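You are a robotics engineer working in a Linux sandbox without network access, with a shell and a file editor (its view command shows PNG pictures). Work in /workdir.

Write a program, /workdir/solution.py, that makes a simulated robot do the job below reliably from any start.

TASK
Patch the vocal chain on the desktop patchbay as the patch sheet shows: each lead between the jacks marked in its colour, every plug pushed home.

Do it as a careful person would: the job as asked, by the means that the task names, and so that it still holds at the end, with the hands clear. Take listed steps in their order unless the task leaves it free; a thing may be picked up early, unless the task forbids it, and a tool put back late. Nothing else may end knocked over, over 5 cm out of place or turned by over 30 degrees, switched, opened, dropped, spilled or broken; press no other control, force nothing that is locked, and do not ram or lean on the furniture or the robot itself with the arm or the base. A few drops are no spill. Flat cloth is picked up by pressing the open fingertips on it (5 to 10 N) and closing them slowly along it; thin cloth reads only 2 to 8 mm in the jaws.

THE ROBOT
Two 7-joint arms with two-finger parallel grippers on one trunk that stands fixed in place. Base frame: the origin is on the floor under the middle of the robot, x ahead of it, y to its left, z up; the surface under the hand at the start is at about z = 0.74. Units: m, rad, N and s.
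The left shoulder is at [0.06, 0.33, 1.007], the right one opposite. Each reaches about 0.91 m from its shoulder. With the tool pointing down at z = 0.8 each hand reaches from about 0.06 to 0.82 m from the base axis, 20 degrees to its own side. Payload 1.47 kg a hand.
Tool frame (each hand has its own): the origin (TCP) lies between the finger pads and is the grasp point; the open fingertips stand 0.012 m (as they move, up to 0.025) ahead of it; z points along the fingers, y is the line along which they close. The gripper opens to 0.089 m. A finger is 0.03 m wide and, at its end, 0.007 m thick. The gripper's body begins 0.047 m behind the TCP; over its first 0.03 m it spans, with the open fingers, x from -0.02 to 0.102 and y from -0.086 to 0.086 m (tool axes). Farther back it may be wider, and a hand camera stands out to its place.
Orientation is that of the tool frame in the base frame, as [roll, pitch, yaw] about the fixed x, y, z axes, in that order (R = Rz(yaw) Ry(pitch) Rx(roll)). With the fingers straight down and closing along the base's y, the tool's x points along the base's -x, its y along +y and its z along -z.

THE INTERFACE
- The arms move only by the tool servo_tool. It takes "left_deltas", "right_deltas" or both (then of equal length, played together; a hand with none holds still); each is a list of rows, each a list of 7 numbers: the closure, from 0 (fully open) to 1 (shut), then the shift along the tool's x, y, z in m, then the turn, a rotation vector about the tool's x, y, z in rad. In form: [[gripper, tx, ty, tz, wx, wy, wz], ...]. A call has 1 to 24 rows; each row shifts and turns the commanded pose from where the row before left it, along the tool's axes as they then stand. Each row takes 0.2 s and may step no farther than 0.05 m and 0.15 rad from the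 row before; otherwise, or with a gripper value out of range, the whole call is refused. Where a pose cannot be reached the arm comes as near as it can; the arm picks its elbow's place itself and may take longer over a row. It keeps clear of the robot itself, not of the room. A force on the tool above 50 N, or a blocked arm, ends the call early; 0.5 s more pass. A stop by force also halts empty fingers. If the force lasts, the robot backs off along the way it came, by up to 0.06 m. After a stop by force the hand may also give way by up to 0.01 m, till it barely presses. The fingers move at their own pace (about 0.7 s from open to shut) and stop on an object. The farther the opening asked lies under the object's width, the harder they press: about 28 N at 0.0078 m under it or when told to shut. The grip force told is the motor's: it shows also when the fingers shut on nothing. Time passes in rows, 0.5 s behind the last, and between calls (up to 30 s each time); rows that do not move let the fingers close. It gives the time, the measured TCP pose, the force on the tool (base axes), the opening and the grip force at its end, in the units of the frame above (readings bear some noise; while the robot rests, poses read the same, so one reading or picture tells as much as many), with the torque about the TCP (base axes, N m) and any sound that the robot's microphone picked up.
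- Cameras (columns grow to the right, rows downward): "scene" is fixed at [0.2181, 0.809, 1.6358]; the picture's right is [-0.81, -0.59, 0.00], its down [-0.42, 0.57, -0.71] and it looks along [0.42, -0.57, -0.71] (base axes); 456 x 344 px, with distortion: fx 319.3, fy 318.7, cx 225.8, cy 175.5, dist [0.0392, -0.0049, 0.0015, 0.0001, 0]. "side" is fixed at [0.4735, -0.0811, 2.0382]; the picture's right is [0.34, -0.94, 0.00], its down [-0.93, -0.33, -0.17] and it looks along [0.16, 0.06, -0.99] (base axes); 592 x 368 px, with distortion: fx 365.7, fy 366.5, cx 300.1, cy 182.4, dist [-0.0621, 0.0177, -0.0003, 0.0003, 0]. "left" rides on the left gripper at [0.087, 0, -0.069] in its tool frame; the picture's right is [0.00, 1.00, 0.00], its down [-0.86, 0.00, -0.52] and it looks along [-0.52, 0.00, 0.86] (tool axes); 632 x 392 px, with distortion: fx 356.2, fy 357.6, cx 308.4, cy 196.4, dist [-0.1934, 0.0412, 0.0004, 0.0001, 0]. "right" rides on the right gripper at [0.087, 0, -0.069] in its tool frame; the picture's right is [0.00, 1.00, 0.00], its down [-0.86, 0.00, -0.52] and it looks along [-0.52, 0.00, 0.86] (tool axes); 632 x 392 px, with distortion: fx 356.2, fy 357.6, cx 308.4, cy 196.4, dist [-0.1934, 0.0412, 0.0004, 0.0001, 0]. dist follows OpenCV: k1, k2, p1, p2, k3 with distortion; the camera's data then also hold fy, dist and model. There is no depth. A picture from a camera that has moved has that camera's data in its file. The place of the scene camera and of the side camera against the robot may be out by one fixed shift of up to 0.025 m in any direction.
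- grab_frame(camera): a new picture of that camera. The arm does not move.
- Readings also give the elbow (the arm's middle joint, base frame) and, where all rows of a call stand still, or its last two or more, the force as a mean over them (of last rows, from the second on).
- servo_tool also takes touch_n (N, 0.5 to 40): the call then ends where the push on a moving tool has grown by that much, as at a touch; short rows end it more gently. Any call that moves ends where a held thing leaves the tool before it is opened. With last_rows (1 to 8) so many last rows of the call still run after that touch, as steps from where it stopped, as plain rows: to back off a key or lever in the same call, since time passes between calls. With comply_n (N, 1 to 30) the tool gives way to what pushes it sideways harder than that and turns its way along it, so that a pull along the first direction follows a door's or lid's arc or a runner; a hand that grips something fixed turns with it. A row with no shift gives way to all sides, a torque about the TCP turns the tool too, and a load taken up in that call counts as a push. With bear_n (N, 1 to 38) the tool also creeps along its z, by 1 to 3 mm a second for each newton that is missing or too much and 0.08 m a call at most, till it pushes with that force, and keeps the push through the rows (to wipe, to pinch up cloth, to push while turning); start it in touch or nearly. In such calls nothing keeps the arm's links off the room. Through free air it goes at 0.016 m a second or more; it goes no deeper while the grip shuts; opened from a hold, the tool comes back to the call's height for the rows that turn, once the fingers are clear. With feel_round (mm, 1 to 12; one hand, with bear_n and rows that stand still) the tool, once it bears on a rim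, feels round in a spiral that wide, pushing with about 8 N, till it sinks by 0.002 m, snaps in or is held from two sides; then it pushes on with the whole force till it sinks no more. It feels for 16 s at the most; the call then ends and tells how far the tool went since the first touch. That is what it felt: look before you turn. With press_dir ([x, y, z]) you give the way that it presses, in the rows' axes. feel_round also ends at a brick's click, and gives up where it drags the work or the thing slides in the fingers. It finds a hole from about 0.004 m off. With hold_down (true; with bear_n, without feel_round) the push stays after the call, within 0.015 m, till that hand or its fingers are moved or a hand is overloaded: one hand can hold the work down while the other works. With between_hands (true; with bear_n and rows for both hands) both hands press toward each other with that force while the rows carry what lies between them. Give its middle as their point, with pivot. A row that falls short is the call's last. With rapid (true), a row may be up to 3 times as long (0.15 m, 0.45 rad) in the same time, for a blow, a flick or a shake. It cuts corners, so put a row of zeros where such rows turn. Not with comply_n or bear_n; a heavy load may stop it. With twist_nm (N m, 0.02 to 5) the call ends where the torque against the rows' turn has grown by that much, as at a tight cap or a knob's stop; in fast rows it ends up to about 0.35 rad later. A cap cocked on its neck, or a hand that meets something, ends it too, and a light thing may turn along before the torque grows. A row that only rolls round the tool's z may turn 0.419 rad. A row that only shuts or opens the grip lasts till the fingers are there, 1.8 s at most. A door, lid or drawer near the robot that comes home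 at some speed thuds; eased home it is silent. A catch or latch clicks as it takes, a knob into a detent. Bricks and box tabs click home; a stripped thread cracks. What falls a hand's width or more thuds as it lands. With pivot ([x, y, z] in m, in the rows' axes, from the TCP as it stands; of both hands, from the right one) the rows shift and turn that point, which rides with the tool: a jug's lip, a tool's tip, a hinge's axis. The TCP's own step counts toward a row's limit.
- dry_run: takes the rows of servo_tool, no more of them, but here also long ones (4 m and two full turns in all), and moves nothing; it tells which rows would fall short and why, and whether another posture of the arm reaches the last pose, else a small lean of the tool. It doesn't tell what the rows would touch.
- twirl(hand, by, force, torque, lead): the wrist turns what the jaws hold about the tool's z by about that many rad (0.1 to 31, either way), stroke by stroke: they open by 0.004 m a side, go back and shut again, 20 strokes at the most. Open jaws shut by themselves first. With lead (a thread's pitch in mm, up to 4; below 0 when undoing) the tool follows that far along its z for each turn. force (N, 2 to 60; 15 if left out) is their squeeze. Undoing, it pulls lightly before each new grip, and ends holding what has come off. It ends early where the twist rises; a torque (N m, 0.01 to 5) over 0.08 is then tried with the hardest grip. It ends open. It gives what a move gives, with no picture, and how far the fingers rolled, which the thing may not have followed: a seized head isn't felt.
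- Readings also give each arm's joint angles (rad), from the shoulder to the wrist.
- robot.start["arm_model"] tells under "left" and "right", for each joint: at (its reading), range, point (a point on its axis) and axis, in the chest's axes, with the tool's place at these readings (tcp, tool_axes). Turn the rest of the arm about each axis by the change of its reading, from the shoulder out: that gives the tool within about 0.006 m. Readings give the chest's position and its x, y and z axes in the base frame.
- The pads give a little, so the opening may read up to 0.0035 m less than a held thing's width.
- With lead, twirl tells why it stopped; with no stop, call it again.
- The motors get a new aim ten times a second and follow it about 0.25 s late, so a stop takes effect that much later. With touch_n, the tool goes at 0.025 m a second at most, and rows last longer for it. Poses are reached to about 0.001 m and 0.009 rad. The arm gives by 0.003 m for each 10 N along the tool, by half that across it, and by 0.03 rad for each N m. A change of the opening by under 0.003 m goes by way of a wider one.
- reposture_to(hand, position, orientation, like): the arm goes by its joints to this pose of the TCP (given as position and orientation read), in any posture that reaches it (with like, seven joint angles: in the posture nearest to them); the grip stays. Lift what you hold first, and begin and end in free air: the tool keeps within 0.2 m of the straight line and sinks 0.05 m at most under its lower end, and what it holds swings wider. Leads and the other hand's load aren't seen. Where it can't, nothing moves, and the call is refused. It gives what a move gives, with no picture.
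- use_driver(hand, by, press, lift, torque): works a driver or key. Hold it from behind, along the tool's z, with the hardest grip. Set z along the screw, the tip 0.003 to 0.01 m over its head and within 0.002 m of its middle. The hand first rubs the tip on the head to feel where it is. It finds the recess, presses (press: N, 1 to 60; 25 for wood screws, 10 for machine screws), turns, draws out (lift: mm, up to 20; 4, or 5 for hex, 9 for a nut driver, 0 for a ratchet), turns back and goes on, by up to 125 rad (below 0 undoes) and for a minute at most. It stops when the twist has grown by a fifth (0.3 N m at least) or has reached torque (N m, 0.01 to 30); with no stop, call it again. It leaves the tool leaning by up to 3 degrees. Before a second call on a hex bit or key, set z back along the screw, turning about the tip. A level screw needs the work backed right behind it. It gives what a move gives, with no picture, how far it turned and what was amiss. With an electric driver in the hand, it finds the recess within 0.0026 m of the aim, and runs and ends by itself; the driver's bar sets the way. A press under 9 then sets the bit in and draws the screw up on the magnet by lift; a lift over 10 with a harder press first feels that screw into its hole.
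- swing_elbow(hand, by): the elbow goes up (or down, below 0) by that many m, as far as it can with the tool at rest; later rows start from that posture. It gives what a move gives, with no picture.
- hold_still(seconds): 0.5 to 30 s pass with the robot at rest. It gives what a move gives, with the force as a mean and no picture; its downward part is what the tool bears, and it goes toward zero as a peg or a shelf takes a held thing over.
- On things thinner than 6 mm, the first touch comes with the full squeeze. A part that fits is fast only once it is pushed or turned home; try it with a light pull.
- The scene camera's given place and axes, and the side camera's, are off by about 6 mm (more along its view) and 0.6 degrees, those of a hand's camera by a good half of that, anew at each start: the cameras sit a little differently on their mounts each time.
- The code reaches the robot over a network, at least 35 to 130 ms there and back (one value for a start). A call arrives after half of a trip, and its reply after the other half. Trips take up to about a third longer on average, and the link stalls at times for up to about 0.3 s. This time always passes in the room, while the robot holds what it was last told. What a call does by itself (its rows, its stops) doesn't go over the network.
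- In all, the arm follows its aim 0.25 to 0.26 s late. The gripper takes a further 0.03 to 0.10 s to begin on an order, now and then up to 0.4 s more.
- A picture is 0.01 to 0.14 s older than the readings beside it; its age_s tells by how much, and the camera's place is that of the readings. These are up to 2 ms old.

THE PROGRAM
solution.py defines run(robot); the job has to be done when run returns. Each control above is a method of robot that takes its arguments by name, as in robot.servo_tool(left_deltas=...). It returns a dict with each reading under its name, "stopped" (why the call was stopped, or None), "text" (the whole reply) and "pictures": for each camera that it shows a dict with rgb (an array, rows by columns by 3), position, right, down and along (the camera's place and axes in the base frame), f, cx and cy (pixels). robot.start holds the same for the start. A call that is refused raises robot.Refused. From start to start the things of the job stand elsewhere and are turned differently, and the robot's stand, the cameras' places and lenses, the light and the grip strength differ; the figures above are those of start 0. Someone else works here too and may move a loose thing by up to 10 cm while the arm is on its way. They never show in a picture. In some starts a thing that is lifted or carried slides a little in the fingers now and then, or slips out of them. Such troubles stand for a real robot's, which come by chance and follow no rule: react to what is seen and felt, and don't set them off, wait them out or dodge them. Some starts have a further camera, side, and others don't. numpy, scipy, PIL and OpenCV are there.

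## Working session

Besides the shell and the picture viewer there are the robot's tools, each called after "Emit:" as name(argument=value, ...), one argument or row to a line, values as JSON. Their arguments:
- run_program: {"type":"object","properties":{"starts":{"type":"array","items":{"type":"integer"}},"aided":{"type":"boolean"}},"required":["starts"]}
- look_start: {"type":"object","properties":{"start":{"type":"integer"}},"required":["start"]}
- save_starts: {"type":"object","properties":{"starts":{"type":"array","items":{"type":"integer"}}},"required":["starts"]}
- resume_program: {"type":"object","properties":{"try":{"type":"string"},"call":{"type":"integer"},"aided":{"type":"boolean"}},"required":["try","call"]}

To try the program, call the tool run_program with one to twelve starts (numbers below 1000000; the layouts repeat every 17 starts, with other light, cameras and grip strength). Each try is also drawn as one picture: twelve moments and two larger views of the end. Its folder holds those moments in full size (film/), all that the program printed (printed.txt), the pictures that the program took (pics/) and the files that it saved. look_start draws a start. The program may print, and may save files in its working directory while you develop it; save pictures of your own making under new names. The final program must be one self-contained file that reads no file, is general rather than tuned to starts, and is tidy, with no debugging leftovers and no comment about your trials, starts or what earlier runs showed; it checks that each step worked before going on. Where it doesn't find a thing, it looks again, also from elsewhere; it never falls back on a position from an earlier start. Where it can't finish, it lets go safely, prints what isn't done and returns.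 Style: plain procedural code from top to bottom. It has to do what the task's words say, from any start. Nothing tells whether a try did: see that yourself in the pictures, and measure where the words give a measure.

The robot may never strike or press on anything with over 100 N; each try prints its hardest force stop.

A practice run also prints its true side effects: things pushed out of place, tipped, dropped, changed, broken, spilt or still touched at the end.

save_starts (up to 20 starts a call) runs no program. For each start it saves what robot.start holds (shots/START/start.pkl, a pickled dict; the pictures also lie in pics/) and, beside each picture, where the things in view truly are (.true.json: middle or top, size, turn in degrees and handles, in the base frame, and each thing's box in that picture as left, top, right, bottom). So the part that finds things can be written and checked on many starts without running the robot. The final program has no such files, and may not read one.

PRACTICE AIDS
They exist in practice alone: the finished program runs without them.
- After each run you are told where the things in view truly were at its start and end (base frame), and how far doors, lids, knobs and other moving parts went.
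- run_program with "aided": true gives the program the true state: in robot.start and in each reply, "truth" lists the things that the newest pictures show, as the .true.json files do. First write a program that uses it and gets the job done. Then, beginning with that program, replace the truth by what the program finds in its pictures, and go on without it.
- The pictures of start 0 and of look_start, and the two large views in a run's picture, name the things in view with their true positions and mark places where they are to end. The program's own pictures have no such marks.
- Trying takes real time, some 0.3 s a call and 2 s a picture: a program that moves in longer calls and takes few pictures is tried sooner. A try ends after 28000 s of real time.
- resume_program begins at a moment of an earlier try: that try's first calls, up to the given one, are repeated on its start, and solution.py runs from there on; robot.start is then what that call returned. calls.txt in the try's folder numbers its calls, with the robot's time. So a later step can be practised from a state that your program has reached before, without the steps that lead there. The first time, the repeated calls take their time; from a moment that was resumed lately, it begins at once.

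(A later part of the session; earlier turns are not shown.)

Emit:
run_program(
  starts=[40,41,42,43,44,45,46,47,48,49],
)

```text
start 40: the program ran to its end; ended at 739 s after 503 calls; force stops 0; side effects: none; picture: runs/022_start40/film.png
truly, at the start (base frame, m): green patch lead middle [0.802, 0.606, 0.747]; green patch plug middle [0.682, 0.644, 0.751], turned -98.0 degrees; green patch plug middle [0.677, 0.603, 0.751], turned -98.0 degrees; red patch lead middle [0.79, 0.524, 0.747]; red patch plug middle [0.671, 0.562, 0.751], turned -98.0 degrees; red patch plug middle [0.665, 0.522, 0.751], turned -98.0 degrees; purple patch lead middle [0.788, -0.464, 0.747]; purple patch plug middle [0.664, -0.478, 0.751], turned -74.0 degrees; purple patch plug middle [0.675, -0.517, 0.751], turned -74.0 degrees; yellow patch lead middle [0.81, -0.543, 0.747]; yellow patch plug middle [0.686, -0.557, 0.751], turned -74.0 degrees; yellow patch plug middle [0.698, -0.596, 0.751], turned -74.0 degrees; desktop patchbay middle [0.563, 0.052, 0.767], turned -91.0 degrees; patch sheet middle [0.814, -0.013, 0.873], turned -71.0 degrees
truly, at the end (base frame, m): green patch lead middle [0.623, 0.05, 0.874]; green patch plug middle [0.595, 0.12, 0.8], turned -112.0 degrees; green patch plug middle [0.531, 0.029, 0.8], turned -97.0 degrees; red patch lead middle [0.593, 0.118, 0.843]; red patch plug middle [0.596, 0.166, 0.8], turned 165.0 degrees; red patch plug middle [0.532, 0.075, 0.8], turned -96.0 degrees; purple patch lead middle [0.602, -0.046, 0.881]; purple patch plug middle [0.53, -0.063, 0.8], turned -84.0 degrees; purple patch plug middle [0.593, 0.028, 0.8], turned -18.0 degrees; yellow patch lead middle [0.62, 0.127,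 0.873]; yellow patch plug middle [0.533, 0.121, 0.8], turned -83.0 degrees; yellow patch plug middle [0.594, 0.074, 0.8], turned -27.0 degrees

start 41: the program ran to its end; ended at 758 s after 500 calls; force stops 0; side effects: none; picture: runs/022_start41/film.png
truly, at the start (base frame, m): green patch lead middle [0.734, 0.564, 0.747]; green patch plug middle [0.621, 0.618, 0.751], turned -106.0 degrees; green patch plug middle [0.61, 0.579, 0.751], turned -106.0 degrees; red patch lead middle [0.711, 0.485, 0.747]; red patch plug middle [0.598, 0.539, 0.751], turned -106.0 degrees; red patch plug middle [0.587, 0.5, 0.751], turned -106.0 degrees; purple patch lead middle [0.817, -0.445, 0.747]; purple patch plug middle [0.693, -0.436, 0.751], turned -85.0 degrees; purple patch plug middle [0.696, -0.477, 0.751], turned -85.0 degrees; yellow patch lead middle [0.824, -0.527, 0.747]; yellow patch plug middle [0.7, -0.518, 0.751], turned -85.0 degrees; yellow patch plug middle [0.703, -0.558, 0.751], turned -85.0 degrees; desktop patchbay middle [0.588, 0.025, 0.767], turned -83.0 degrees
truly, at the end (base frame, m): green patch lead middle [0.645, 0.029, 0.882]; green patch plug middle [0.611, 0.097, 0.8], turned -125.0 degrees; green patch plug middle [0.561, -0.002, 0.8], turned -92.0 degrees; red patch lead middle [0.606, 0.085, 0.848]; red patch plug middle [0.605, 0.143, 0.8], turned 108.0 degrees; red patch plug middle [0.555, 0.043, 0.8], turned -90.0 degrees; purple patch lead middle [0.638, -0.065, 0.887]; purple patch plug middle [0.572, -0.093, 0.8], turned -86.0 degrees; purple patch plug middle [0.622, 0.006, 0.8], turned 12.0 degrees; yellow patch lead middle [0.632, 0.108, 0.878]; yellow patch plug middle [0.549, 0.089,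 0.8], turned -74.0 degrees; yellow patch plug middle [0.616, 0.051, 0.8], turned 11.0 degrees; grey lead tray middle [0.686, 0.535, 0.744], turned -106.0 degrees

start 42: the program ran to its end; ended at 740 s after 497 calls; force stops 0; side effects: none; picture: runs/022_start42/film.png
truly, at the start (base frame, m): green patch lead middle [0.673, 0.566, 0.747]; green patch plug middle [0.572, 0.639, 0.751], turned -116.0 degrees; green patch plug middle [0.554, 0.602, 0.751], turned -116.0 degrees; red patch lead middle [0.637, 0.492, 0.747]; red patch plug middle [0.535, 0.565, 0.751], turned -116.0 degrees; red patch plug middle [0.517, 0.528, 0.751], turned -116.0 degrees; purple patch lead middle [0.646, -0.532, 0.747]; purple patch plug middle [0.522, -0.529, 0.751], turned -82.0 degrees; purple patch plug middle [0.528, -0.57, 0.751], turned -82.0 degrees; yellow patch lead middle [0.658, -0.613, 0.747]; yellow patch plug middle [0.534, -0.61, 0.751], turned -82.0 degrees; yellow patch plug middle [0.539, -0.651, 0.751], turned -82.0 degrees; desktop patchbay middle [0.592, 0.043, 0.767], turned -80.0 degrees; grey lead tray middle [0.622, 0.546, 0.744], turned -116.0 degrees
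truly, at the end (base frame, m): green patch lead middle [0.653, 0.055, 0.866]; green patch plug middle [0.61, 0.116, 0.8], turned -119.0 degrees; green patch plug middle [0.566, 0.015, 0.8], turned -84.0 degrees; red patch lead middle [0.58, 0.067, 0.847]; red patch plug middle [0.602, 0.161, 0.8], turned 98.0 degrees; red patch plug middle [0.557, 0.06, 0.8], turned -91.0 degrees; purple patch lead middle [0.651, -0.045, 0.881]; purple patch plug middle [0.582, -0.076, 0.8], turned -80.0 degrees; purple patch plug middle [0.627, 0.026, 0.8], turned -10.0 degrees; yellow patch lead middle [0.631, 0.134, 0.861]; yellow patch plug middle [0.549, 0.105, 0.8], turned -71.0 degrees; yellow patch plug middle [0.618, 0.071, 0.8], turned 15.0 degrees; beige lead tray middle [0.616, -0.577, 0.744], turned -82.0 degrees; grey lead tray middle [0.622, 0.545, 0.744], turned -116.0 degrees

start 43: the program ran to its end; ended at 928 s after 626 calls; force stops 0; side effects: none; picture: runs/022_start43/film.png
truly, at the start (base frame, m): green patch lead middle [0.788, 0.57, 0.747]; green patch plug middle [0.669, 0.61, 0.751], turned -99.0 degrees; green patch plug middle [0.663, 0.57, 0.751], turned -99.0 degrees; red patch lead middle [0.774, 0.489, 0.747]; red patch plug middle [0.656, 0.529, 0.751], turned -99.0 degrees; red patch plug middle [0.649, 0.489, 0.751], turned -99.0 degrees; purple patch lead middle [0.797, -0.536, 0.747]; purple patch plug middle [0.681, -0.489, 0.751], turned -102.0 degrees; purple patch plug middle [0.673, -0.53, 0.751], turned -102.0 degrees; yellow patch lead middle [0.779, -0.616, 0.747]; yellow patch plug middle [0.664, -0.57, 0.751], turned -102.0 degrees; yellow patch plug middle [0.655, -0.61, 0.751], turned -102.0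 degrees; desktop patchbay middle [0.641, -0.076, 0.767], turned -104.0 degrees
truly, at the end (base frame, m): green patch lead middle [0.697, -0.09, 0.881]; green patch plug middle [0.688, -0.017, 0.8], turned -136.0 degrees; green patch plug middle [0.605, -0.091, 0.8], turned -102.0 degrees; red patch lead middle [0.679, -0.035, 0.901]; red patch plug middle [0.699, 0.028, 0.8], turned 131.0 degrees; red patch plug middle [0.616, -0.046, 0.8], turned 81.0 degrees; purple patch lead middle [0.659, -0.183, 0.87]; purple patch plug middle [0.582, -0.18, 0.8], turned -97.0 degrees; purple patch plug middle [0.665, -0.106, 0.8], turned -17.0 degrees; yellow patch lead middle [0.711, -0.016, 0.883]; yellow patch plug middle [0.628, -0.001, 0.8], turned -95.0 degrees; yellow patch plug middle [0.676, -0.061, 0.8], turned -48.0 degrees
the fingers met something above the red plug
the red plug sits badly in the fingers

start 44: the program ran to its end; ended at 746 s after 506 calls; force stops 0; side effects: none; picture: runs/022_start44/film.png
truly, at the start (base frame, m): green patch lead middle [0.717, 0.584, 0.747]; green patch plug middle [0.593, 0.57, 0.751], turned -74.0 degrees; green patch plug middle [0.604, 0.531, 0.751], turned -74.0 degrees; red patch lead middle [0.74, 0.504, 0.747]; red patch plug middle [0.615, 0.491, 0.751], turned -74.0 degrees; red patch plug middle [0.626, 0.452, 0.751], turned -74.0 degrees; purple patch lead middle [0.767, -0.542, 0.747]; purple patch plug middle [0.645, -0.515, 0.751], turned -93.0 degrees; purple patch plug middle [0.643, -0.556, 0.751], turned -93.0 degrees; yellow patch lead middle [0.763, -0.623, 0.747]; yellow patch plug middle [0.641, -0.597, 0.751], turned -93.0 degrees; yellow patch plug middle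 [0.64, -0.638, 0.751], turned -93.0 degrees; desktop patchbay middle [0.577, 0.036, 0.767], turned -68.0 degrees
truly, at the end (base frame, m): green patch lead middle [0.625, 0.062, 0.89]; green patch plug middle [0.58, 0.111, 0.8], turned -100.0 degrees; green patch plug middle [0.557, 0.003, 0.8], turned -76.0 degrees; red patch lead middle [0.598, 0.086, 0.854]; red patch plug middle [0.563, 0.154, 0.8], turned 121.0 degrees; red patch plug middle [0.54, 0.045, 0.8], turned -73.0 degrees; purple patch lead middle [0.646, -0.039, 0.89]; purple patch plug middle [0.592, -0.082, 0.8], turned -91.0 degrees; purple patch plug middle [0.615, 0.026, 0.8], turned 14.0 degrees; yellow patch lead middle [0.618, 0.104, 0.861]; yellow patch plug middle [0.522, 0.088, 0.8], turned -69.0 degrees; yellow patch plug middle [0.597, 0.069, 0.8], turned -61.0 degrees; grey lead tray middle [0.692, 0.534, 0.744], turned -74.0 degrees

start 45: the program ran to its end; ended at 738 s after 491 calls; force stops 0; side effects: none; picture: runs/022_start45/film.png
truly, at the start (base frame, m): green patch lead middle [0.69, 0.612, 0.747]; green patch plug middle [0.573, 0.656, 0.751], turned -102.0 degrees; green patch plug middle [0.565, 0.616, 0.751], turned -102.0 degrees; red patch lead middle [0.674, 0.531, 0.747]; red patch plug middle [0.557, 0.576, 0.751], turned -102.0 degrees; red patch plug middle [0.548, 0.536, 0.751], turned -102.0 degrees; purple patch lead middle [0.704, -0.482, 0.747]; purple patch plug middle [0.598, -0.417, 0.751], turned -112.0 degrees; purple patch plug middle [0.583, -0.455, 0.751], turned -112.0 degrees; yellow patch lead middle [0.673, -0.558, 0.747]; yellow patch plug middle [0.567, -0.493, 0.751], turned -112.0 degrees; yellow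 patch plug middle [0.552, -0.531, 0.751], turned -112.0 degrees; desktop patchbay middle [0.553, 0.037, 0.767], turned -79.0 degrees
truly, at the end (base frame, m): green patch lead middle [0.608, 0.049, 0.884]; green patch plug middle [0.571, 0.11, 0.8], turned -109.0 degrees; green patch plug middle [0.527, 0.008, 0.8], turned -86.0 degrees; red patch lead middle [0.526, 0.123, 0.914]; red patch plug middle [0.562, 0.156, 0.8], turned -104.0 degrees; red patch plug middle [0.518, 0.054, 0.8], turned 107.0 degrees; purple patch lead middle [0.611, -0.049, 0.885]; purple patch plug middle [0.544, -0.082, 0.8], turned -82.0 degrees; purple patch plug middle [0.588, 0.02, 0.8], turned -6.0 degrees; yellow patch lead middle [0.585, 0.124, 0.889]; yellow patch plug middle [0.51, 0.099, 0.8], turned -73.0 degrees; yellow patch plug middle [0.579, 0.065, 0.8], turned 1.0 degrees; grey lead tray middle [0.645, 0.579, 0.744], turned -102.0 degrees; beige lead tray middle [0.655, -0.506, 0.744], turned -112.0 degrees
the fingers met something above the red plug

start 46: the program ran to its end; ended at 779 s after 515 calls; force stops 0; side effects: none; picture: runs/022_start46/film.png
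truly, at the start (base frame, m): green patch lead middle [0.672, 0.58, 0.747]; green patch plug middle [0.547, 0.594, 0.751], turned -87.0 degrees; green patch plug middle [0.55, 0.553, 0.751], turned -87.0 degrees; red patch lead middle [0.676, 0.498, 0.747]; red patch plug middle [0.552, 0.512, 0.751], turned -87.0 degrees; red patch plug middle [0.554, 0.471, 0.751], turned -87.0 degrees; purple patch lead middle [0.731, -0.5, 0.747]; purple patch plug middle [0.608, -0.523, 0.751], turned -70.0 degrees; purple patch plug middle [0.622, -0.561, 0.751], turned -70.0 degrees; yellow patch lead middle [0.759, -0.578, 0.747]; yellow patch plug middle [0.636, -0.6, 0.751], turned -70.0 degrees; yellow patch plug middle [0.65, -0.638, 0.751], turned -70.0 degrees; desktop patchbay middle [0.548, -0.024, 0.767], turned -94.0 degrees
truly, at the end (base frame, m): green patch lead middle [0.605, -0.029, 0.882]; green patch plug middle [0.584, 0.043, 0.8], turned -131.0 degrees; green patch plug middle [0.515, -0.045, 0.8], turned -102.0 degrees; red patch lead middle [0.574, 0.037, 0.847]; red patch plug middle [0.587, 0.089, 0.8], turned 100.0 degrees; red patch plug middle [0.518, 0.001, 0.8], turned -103.0 degrees; purple patch lead middle [0.578, -0.123, 0.887]; purple patch plug middle [0.509, -0.137, 0.8], turned -87.0 degrees; purple patch plug middle [0.577, -0.049, 0.8], turned 3.0 degrees; yellow patch lead middle [0.606, 0.048, 0.882]; yellow patch plug middle [0.522, 0.047, 0.8], turned -92.0 degrees; yellow patch plug middle [0.58, -0.003, 0.8], turned -16.0 degrees; grey lead tray middle [0.637, 0.537, 0.744], turned -87.0 degrees; beige lead tray middle [0.71, -0.551, 0.744], turned -70.0 degrees

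start 47: the program ran to its end; ended at 870 s after 598 calls; force stops 0; side effects: none; picture: runs/022_start47/film.png
truly, at the start (base frame, m): green patch lead middle [0.684, 0.595, 0.747]; green patch plug middle [0.571, 0.647, 0.751], turned -105.0 degrees; green patch plug middle [0.56, 0.607, 0.751], turned -105.0 degrees; red patch lead middle [0.662, 0.515, 0.747]; red patch plug middle [0.549, 0.568, 0.751], turned -105.0 degrees; red patch plug middle [0.538, 0.528, 0.751], turned -105.0 degrees; purple patch lead middle [0.795, -0.432, 0.747]; purple patch plug middle [0.675, -0.466, 0.751], turned -65.0 degrees; purple patch plug middle [0.693, -0.503, 0.751], turned -65.0 degrees; yellow patch lead middle [0.83, -0.506, 0.747]; yellow patch plug middle [0.71, -0.54, 0.751], turned -65.0 degrees; yellow patch plug middle [0.728, -0.577, 0.751], turned -65.0 degrees; desktop patchbay middle [0.56, 0.039, 0.767], turned -87.0 degrees; beige lead tray middle [0.779, -0.485, 0.744], turned -65.0 degrees; patch sheet middle [0.813, -0.016, 0.873], turned -85.0 degrees
truly, at the end (base frame, m): green patch lead middle [0.607, 0.046, 0.898]; green patch plug middle [0.588, 0.11, 0.8], turned -114.0 degrees; green patch plug middle [0.53, 0.015, 0.8], turned -96.0 degrees; red patch lead middle [0.564, 0.106, 0.824]; red patch plug middle [0.586, 0.156, 0.8], turned -156.0 degrees; red patch plug middle [0.528, 0.061, 0.8], turned -94.0 degrees; purple patch lead middle [0.606, -0.055, 0.884]; purple patch plug middle [0.535, -0.077, 0.8], turned -82.0 degrees; purple patch plug middle [0.592, 0.018, 0.8], turned -10.0 degrees; yellow patch lead middle [0.597, 0.07, 0.842]; yellow patch plug middle [0.526, 0.107, 0.8], turned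 -79.0 degrees; yellow patch plug middle [0.59, 0.064, 0.8], turned -44.0 degrees; grey lead tray middle [0.637, 0.565, 0.744], turned -105.0 degrees
the yellow plug sits badly in the fingers
the yellow plug sits badly in the fingers

start 48: the program ran to its end; ended at 742 s after 487 calls; force stops 0; side effects: none; picture: runs/022_start48/film.png
truly, at the start (base frame, m): green patch lead middle [0.668, 0.571, 0.747]; green patch plug middle [0.545, 0.595, 0.751], turned -92.0 degrees; green patch plug middle [0.544, 0.554, 0.751], turned -92.0 degrees; red patch lead middle [0.665, 0.488, 0.747]; red patch plug middle [0.542, 0.513, 0.751], turned -92.0 degrees; red patch plug middle [0.541, 0.472, 0.751], turned -92.0 degrees; purple patch lead middle [0.765, -0.46, 0.747]; purple patch plug middle [0.641, -0.443, 0.751], turned -88.0 degrees; purple patch plug middle [0.643, -0.484, 0.751], turned -88.0 degrees; yellow patch lead middle [0.768, -0.542, 0.747]; yellow patch plug middle [0.644, -0.525, 0.751], turned -88.0 degrees; yellow patch plug middle [0.646, -0.566, 0.751], turned -88.0 degrees; desktop patchbay middle [0.575, -0.013, 0.767], turned -113.0 degrees
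truly, at the end (base frame, m): green patch lead middle [0.63, -0.037, 0.876]; green patch plug middle [0.63, 0.038, 0.8], turned -121.0 degrees; green patch plug middle [0.537, -0.022, 0.8], turned -99.0 degrees; red patch lead middle [0.642, 0.048, 0.845]; red patch plug middle [0.648, 0.081, 0.8], turned 124.0 degrees; red patch plug middle [0.555, 0.02, 0.8], turned -100.0 degrees; purple patch lead middle [0.579, -0.119, 0.874]; purple patch plug middle [0.502, -0.107, 0.8], turned -108.0 degrees; purple patch plug middle [0.594, -0.046, 0.8], turned -14.0 degrees; yellow patch lead middle [0.651, 0.025, 0.853]; yellow patch plug middle [0.573, 0.062, 0.8], turned -104.0 degrees; yellow patch plug middle [0.612, -0.004, 0.8], turned -26.0 degrees; grey lead tray middle [0.629, 0.531, 0.744], turned -92.0 degrees

start 49: the program ran to its end; ended at 748 s after 503 calls; force stops 0; side effects: none; picture: runs/022_start49/film.png
truly, at the start (base frame, m): green patch lead middle [0.806, 0.479, 0.747]; green patch plug middle [0.693, 0.532, 0.751], turned -106.0 degrees; green patch plug middle [0.682, 0.492, 0.751], turned -106.0 degrees; red patch lead middle [0.784, 0.4, 0.747]; red patch plug middle [0.671, 0.453, 0.751], turned -106.0 degrees; red patch plug middle [0.66, 0.413, 0.751], turned -106.0 degrees; purple patch lead middle [0.785, -0.491, 0.747]; purple patch plug middle [0.661, -0.492, 0.751], turned -80.0 degrees; purple patch plug middle [0.668, -0.533, 0.751], turned -80.0 degrees; yellow patch lead middle [0.8, -0.572, 0.747]; yellow patch plug middle [0.675, -0.573, 0.751], turned -80.0 degrees; yellow patch plug middle [0.683, -0.613, 0.751], turned -80.0 degrees; desktop patchbay middle [0.636, -0.034, 0.767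], turned -110.0 degrees
truly, at the end (base frame, m): green patch lead middle [0.693, -0.056, 0.87]; green patch plug middle [0.689, 0.02, 0.8], turned -117.0 degrees; green patch plug middle [0.599, -0.045, 0.8], turned -106.0 degrees; red patch lead middle [0.7, 0.033, 0.843]; red patch plug middle [0.705, 0.063, 0.8], turned 127.0 degrees; red patch plug middle [0.615, -0.001, 0.8], turned -96.0 degrees; purple patch lead middle [0.645, -0.14, 0.874]; purple patch plug middle [0.567, -0.131, 0.8], turned -101.0 degrees; purple patch plug middle [0.657, -0.066, 0.8], turned -18.0 degrees; yellow patch lead middle [0.713, 0.01, 0.851]; yellow patch plug middle [0.631, 0.042, 0.8], turned -103.0 degrees; yellow patch plug middle [0.673, -0.023, 0.8], turned -32.0 degrees
```

```bash
cd /workdir && cmp solution.py tmp/final_v5.py && ls runs | tail -12 && ls runs/022_start40 && cat runs/022_start4*/printed.txt && ls runs/022_start40/film
```

```text
021_start3
021_start4
022_start40
022_start41
022_start42
022_start43
022_start44
022_start45
022_start46
022_start47
022_start48
022_start49
calls.txt
film
film.png
pics
printed.txt
solution.py
the fingers met something above the red plug
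the red plug sits badly in the fingers
the fingers met something above the red plug
the yellow plug sits badly in the fingers
the yellow plug sits badly in the fingers
00_0s.png
01_37s.png
02_60s.png
03_97s.png
04_127s.png
05_178s.png
06_226s.png
07_319s.png
08_397s.png
09_550s.png
10_650s.png
11_739s.png
```

View /workdir/runs/022_start43/film.png

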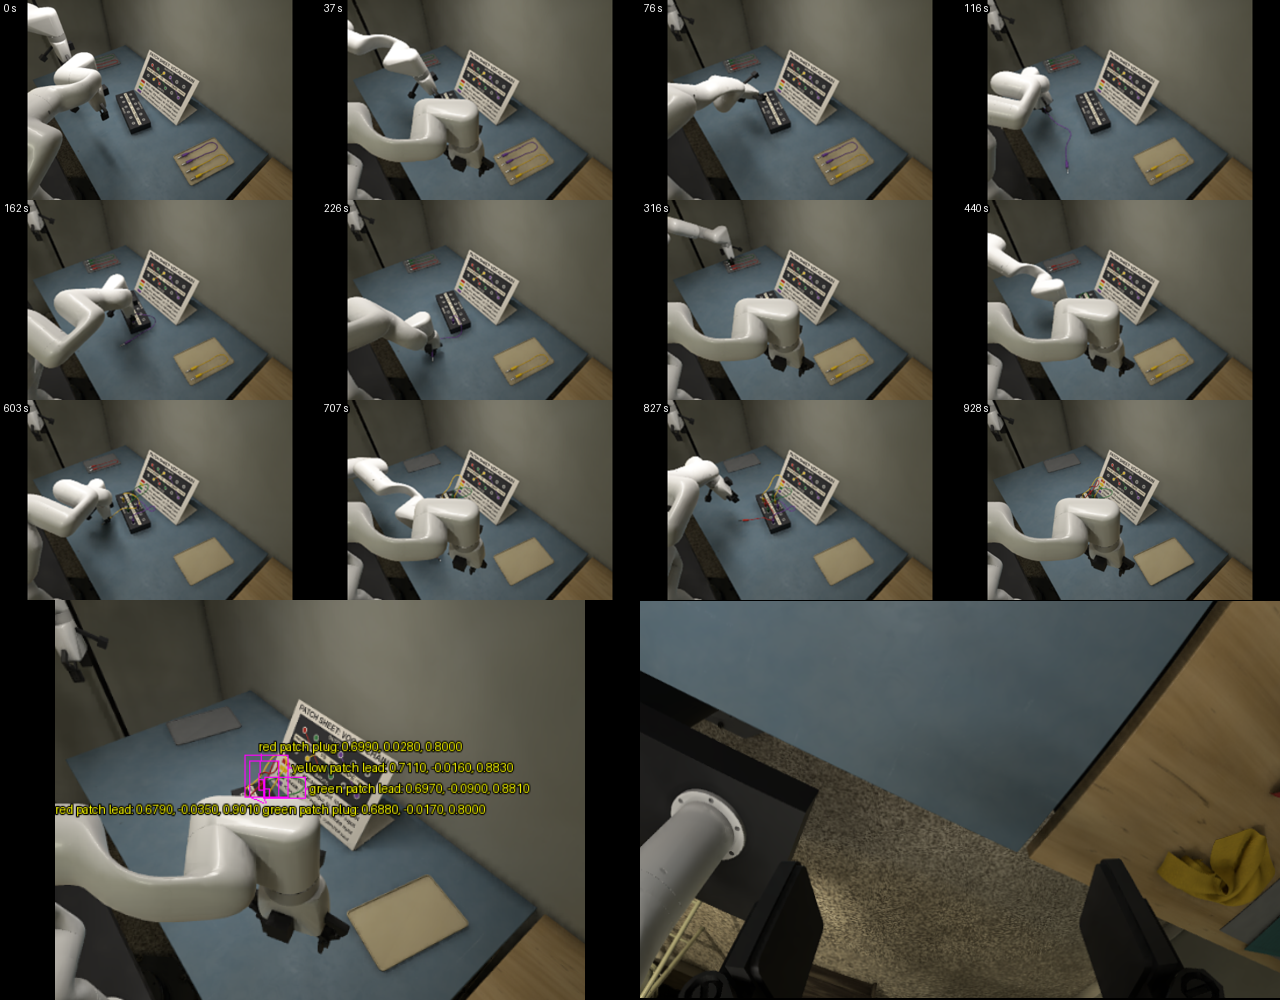

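```bash
cd /workdir && cat > tmp/chk22.py <<'E'
import numpy as np
R = {
40: ((0.563,0.052,-91), dict(green=[(0.595,0.12),(0.531,0.029)], red=[(0.596,0.166),(0.532,0.075)], purple=[(0.53,-0.063),(0.593,0.028)], yellow=[(0.533,0.121),(0.594,0.074)])),
41: ((0.588,0.025,-83), dict(green=[(0.611,0.097),(0.561,-0.002)], red=[(0.605,0.143),(0.555,0.043)], purple=[(0.572,-0.093),(0.622,0.006)], yellow=[(0.549,0.089),(0.616,0.051)])),
42: ((0.592,0.043,-80), dict(green=[(0.61,0.116),(0.566,0.015)], red=[(0.602,0.161),(0.557,0.06)], purple=[(0.582,-0.076),(0.627,0.026)], yellow=[(0.549,0.105),(0.618,0.071)])),
43: ((0.641,-0.076,-104), dict(green=[(0.688,-0.017),(0.605,-0.091)], red=[(0.699,0.028),(0.616,-0.046)], purple=[(0.582,-0.18),(0.665,-0.106)], yellow=[(0.628,-0.001),(0.676,-0.061)])),
44: ((0.577,0.036,-68), dict(green=[(0.58,0.111),(0.557,0.003)], red=[(0.563,0.154),(0.54,0.045)], purple=[(0.592,-0.082),(0.615,0.026)], yellow=[(0.522,0.088),(0.597,0.069)])),
45: ((0.553,0.037,-79), dict(green=[(0.571,0.11),(0.527,0.008)], red=[(0.562,0.156),(0.518,0.054)], purple=[(0.544,-0.082),(0.588,0.02)], yellow=[(0.51,0.099),(0.579,0.065)])),
46: ((0.548,-0.024,-94), dict(green=[(0.584,0.043),(0.515,-0.045)], red=[(0.587,0.089),(0.518,0.001)], purple=[(0.509,-0.137),(0.577,-0.049)], yellow=[(0.522,0.047),(0.58,-0.003)])),
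47: ((0.56,0.039,-87), dict(green=[(0.588,0.11),(0.53,0.015)], red=[(0.586,0.156),(0.528,0.061)], purple=[(0.535,-0.077),(0.592,0.018)], yellow=[(0.526,0.107),(0.59,0.064)])),
48: ((0.575,-0.013,-113), dict(green=[(0.63,0.038),(0.537,-0.022)], red=[(0.648,0.081),(0.555,0.02)], purple=[(0.502,-0.107),(0.594,-0.046)], yellow=[(0.573,0.062),(0.612,-0.004)])),
49: ((0.636,-0.034,-110), dict(green=[(0.689,0.02),(0.599,-0.045)], red=[(0.705,0.063),(0.615,-0.001)], purple=[(0.567,-0.131),(0.657,-0.066)], yellow=[(0.631,0.042),(0.673,-0.023)])),
}
for s,((x,y,a),P) in R.items():
    a=np.radians(a); u=np.array([np.cos(a),np.sin(a)]); v=np.array([-np.sin(a),np.cos(a)])
    J={r+str(c):np.array([x,y])+(c-3.5)*.046*u+k*v for r,k in(('O',.031),('I',-.031)) for c in range(1,7)}
    out=[];w=0
    for n,ps in P.items():
        js=[min(J,key=lambda j:np.linalg.norm(J[j]-p)) for p in ps]
        w=max(w,*[np.linalg.norm(J[j]-p) for j,p in zip(js,ps)])
        out.append(n+' '+'-'.join(sorted(js,reverse=True)))
    print(s,', '.join(out),'worst %.1f mm'%(w*1e3))
E
python tmp/chk22.py
python - <<'E'
import glob,cv2,numpy as np
ims=[]
for s in range(40,50):
    f=sorted(glob.glob(f'/workdir/runs/022_start{s}/pics/*.png'))[-1]
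    im=cv2.imread(f); im=cv2.resize(im,(506,314),interpolation=cv2.INTER_AREA)
    cv2.putText(im,f'{s} '+f.split('/')[-1],(5,18),0,0.55,(0,255,255),1); ims.append(im)
ims+= [0*ims[0]]*2
cv2.imwrite('/workdir/tmp/end22.png',np.vstack([np.hstack(ims[i:i+3]) for i in range(0,12,3)]))
E
```

```text
40 green O2-I4, red O1-I3, purple O4-I6, yellow O3-I2 worst 0.8 mm
41 green O2-I4, red O1-I3, purple O4-I6, yellow O3-I2 worst 1.2 mm
42 green O2-I4, red O1-I3, purple O4-I6, yellow O3-I2 worst 0.8 mm
43 green O2-I4, red O1-I3, purple O4-I6, yellow O3-I2 worst 1.1 mm
44 green O2-I4, red O1-I3, purple O4-I6, yellow O3-I2 worst 0.8 mm
45 green O2-I4, red O1-I3, purple O4-I6, yellow O3-I2 worst 1.0 mm
46 green O2-I4, red O1-I3, purple O4-I6, yellow O3-I2 worst 0.7 mm
47 green O2-I4, red O1-I3, purple O4-I6, yellow O3-I2 worst 1.2 mm
48 green O2-I4, red O1-I3, purple O4-I6, yellow O3-I2 worst 0.8 mm
49 green O2-I4, red O1-I3, purple O4-I6, yellow O3-I2 worst 0.8 mm
```

View /workdir/tmp/end22.png

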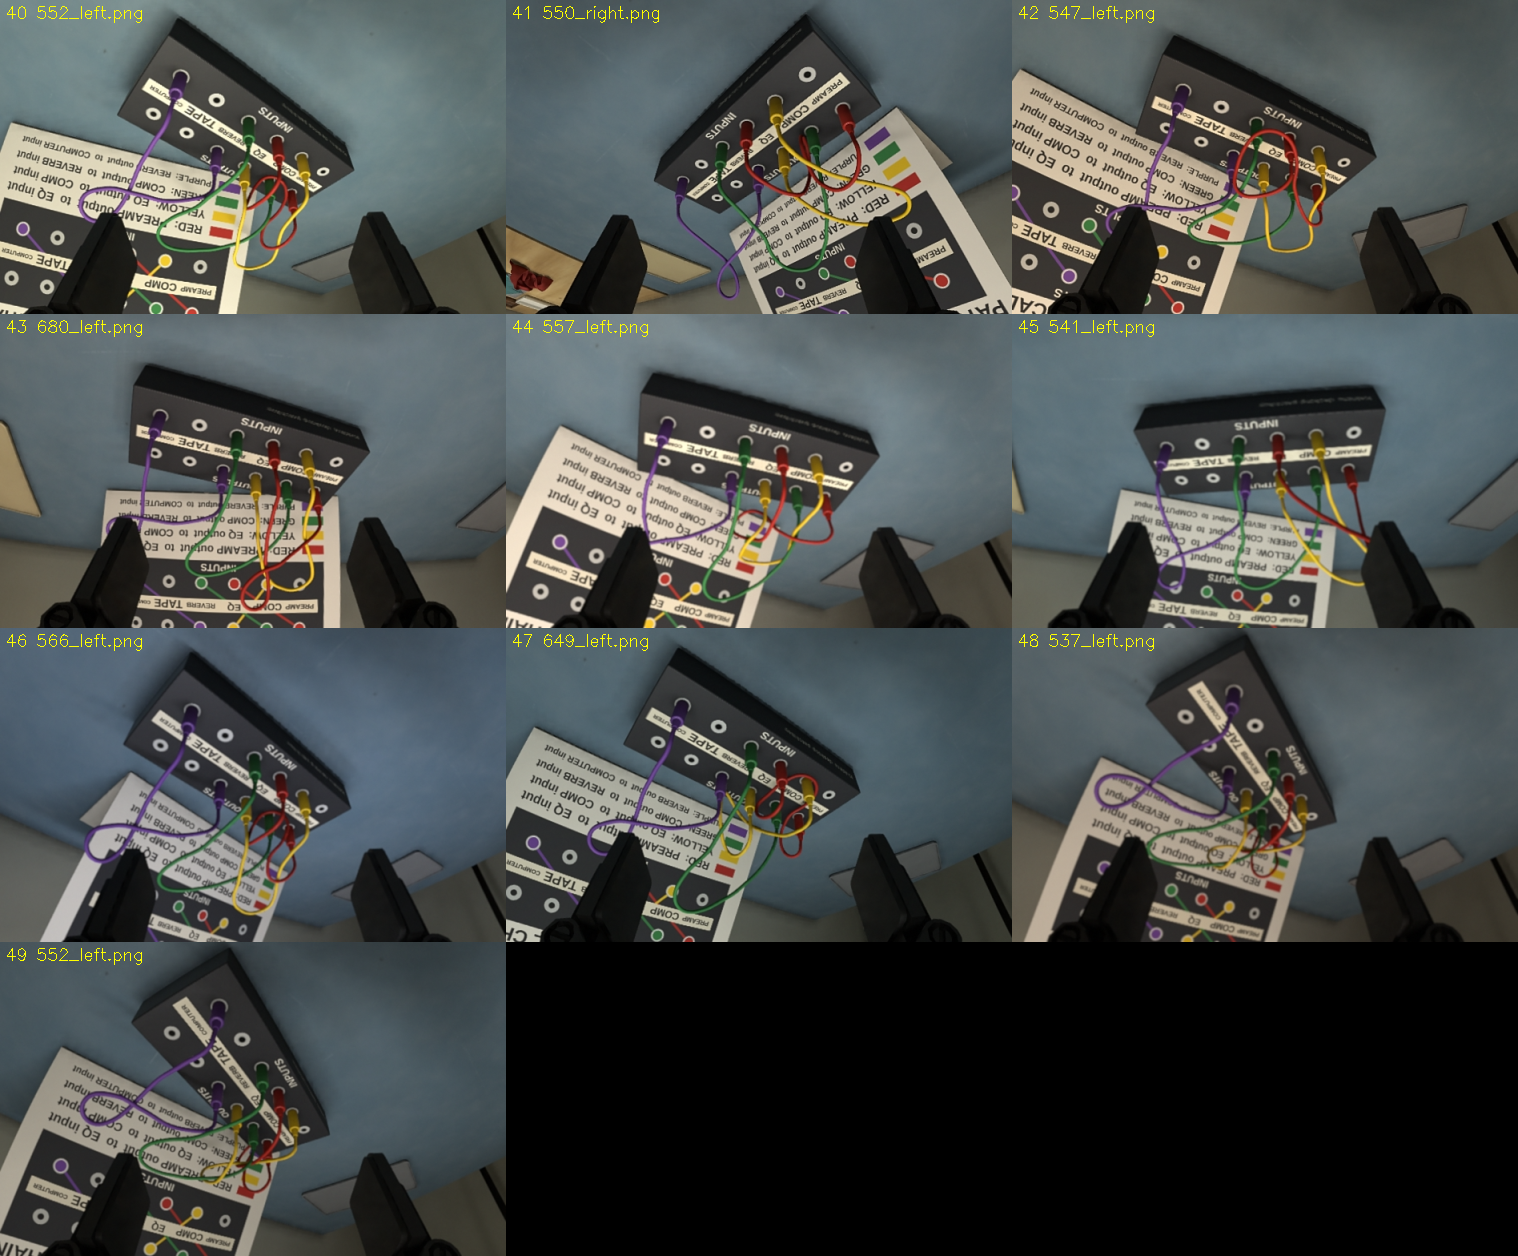

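```bash
cd /workdir && python - <<'E'
import ast,re,collections
src=open('solution.py').read(); t=ast.parse(src)
loads=collections.Counter(n.id for n in ast.walk(t) if isinstance(n,ast.Name) and isinstance(n.ctx,ast.Load))
for n in t.body:
    if isinstance(n,ast.FunctionDef):
        if not loads[n.name] and n.name!='run': print('unused function',n.name)
        l={x.id for x in ast.walk(n) if isinstance(x,ast.Name) and isinstance(x.ctx,ast.Load)}
        s={x.id for x in ast.walk(n) if isinstance(x,ast.Name) and isinstance(x.ctx,ast.Store)}|{a.arg for a in n.args.args}
        if s-l-{'_'}: print('unused locals',n.name,s-l-{'_'})
    elif isinstance(n,ast.Assign):
        for x in ast.walk(n.targets[0]):
            if isinstance(x,ast.Name) and not loads[x.id]: print('unused const',x.id)
    elif isinstance(n,(ast.Import,ast.ImportFrom)):
        for a in n.names:
            if not loads[a.asname or a.name]: print('unused import',a.name)
print([ (i+1,len(l)) for i,l in enumerate(src.split('\n')) if len(l)>125])
E
grep -n "print(" solution.py; grep -n -i "debug\|todo\|start [0-9]\|layout\|run 0" solution.py
```

```text
[(442, 127), (498, 126)]
1242:        print(trouble)
1340:            print(f'Not done: the {name} plug is not home in {row} {column}.')
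1342:        print('Not done: no lead is patched.')
```

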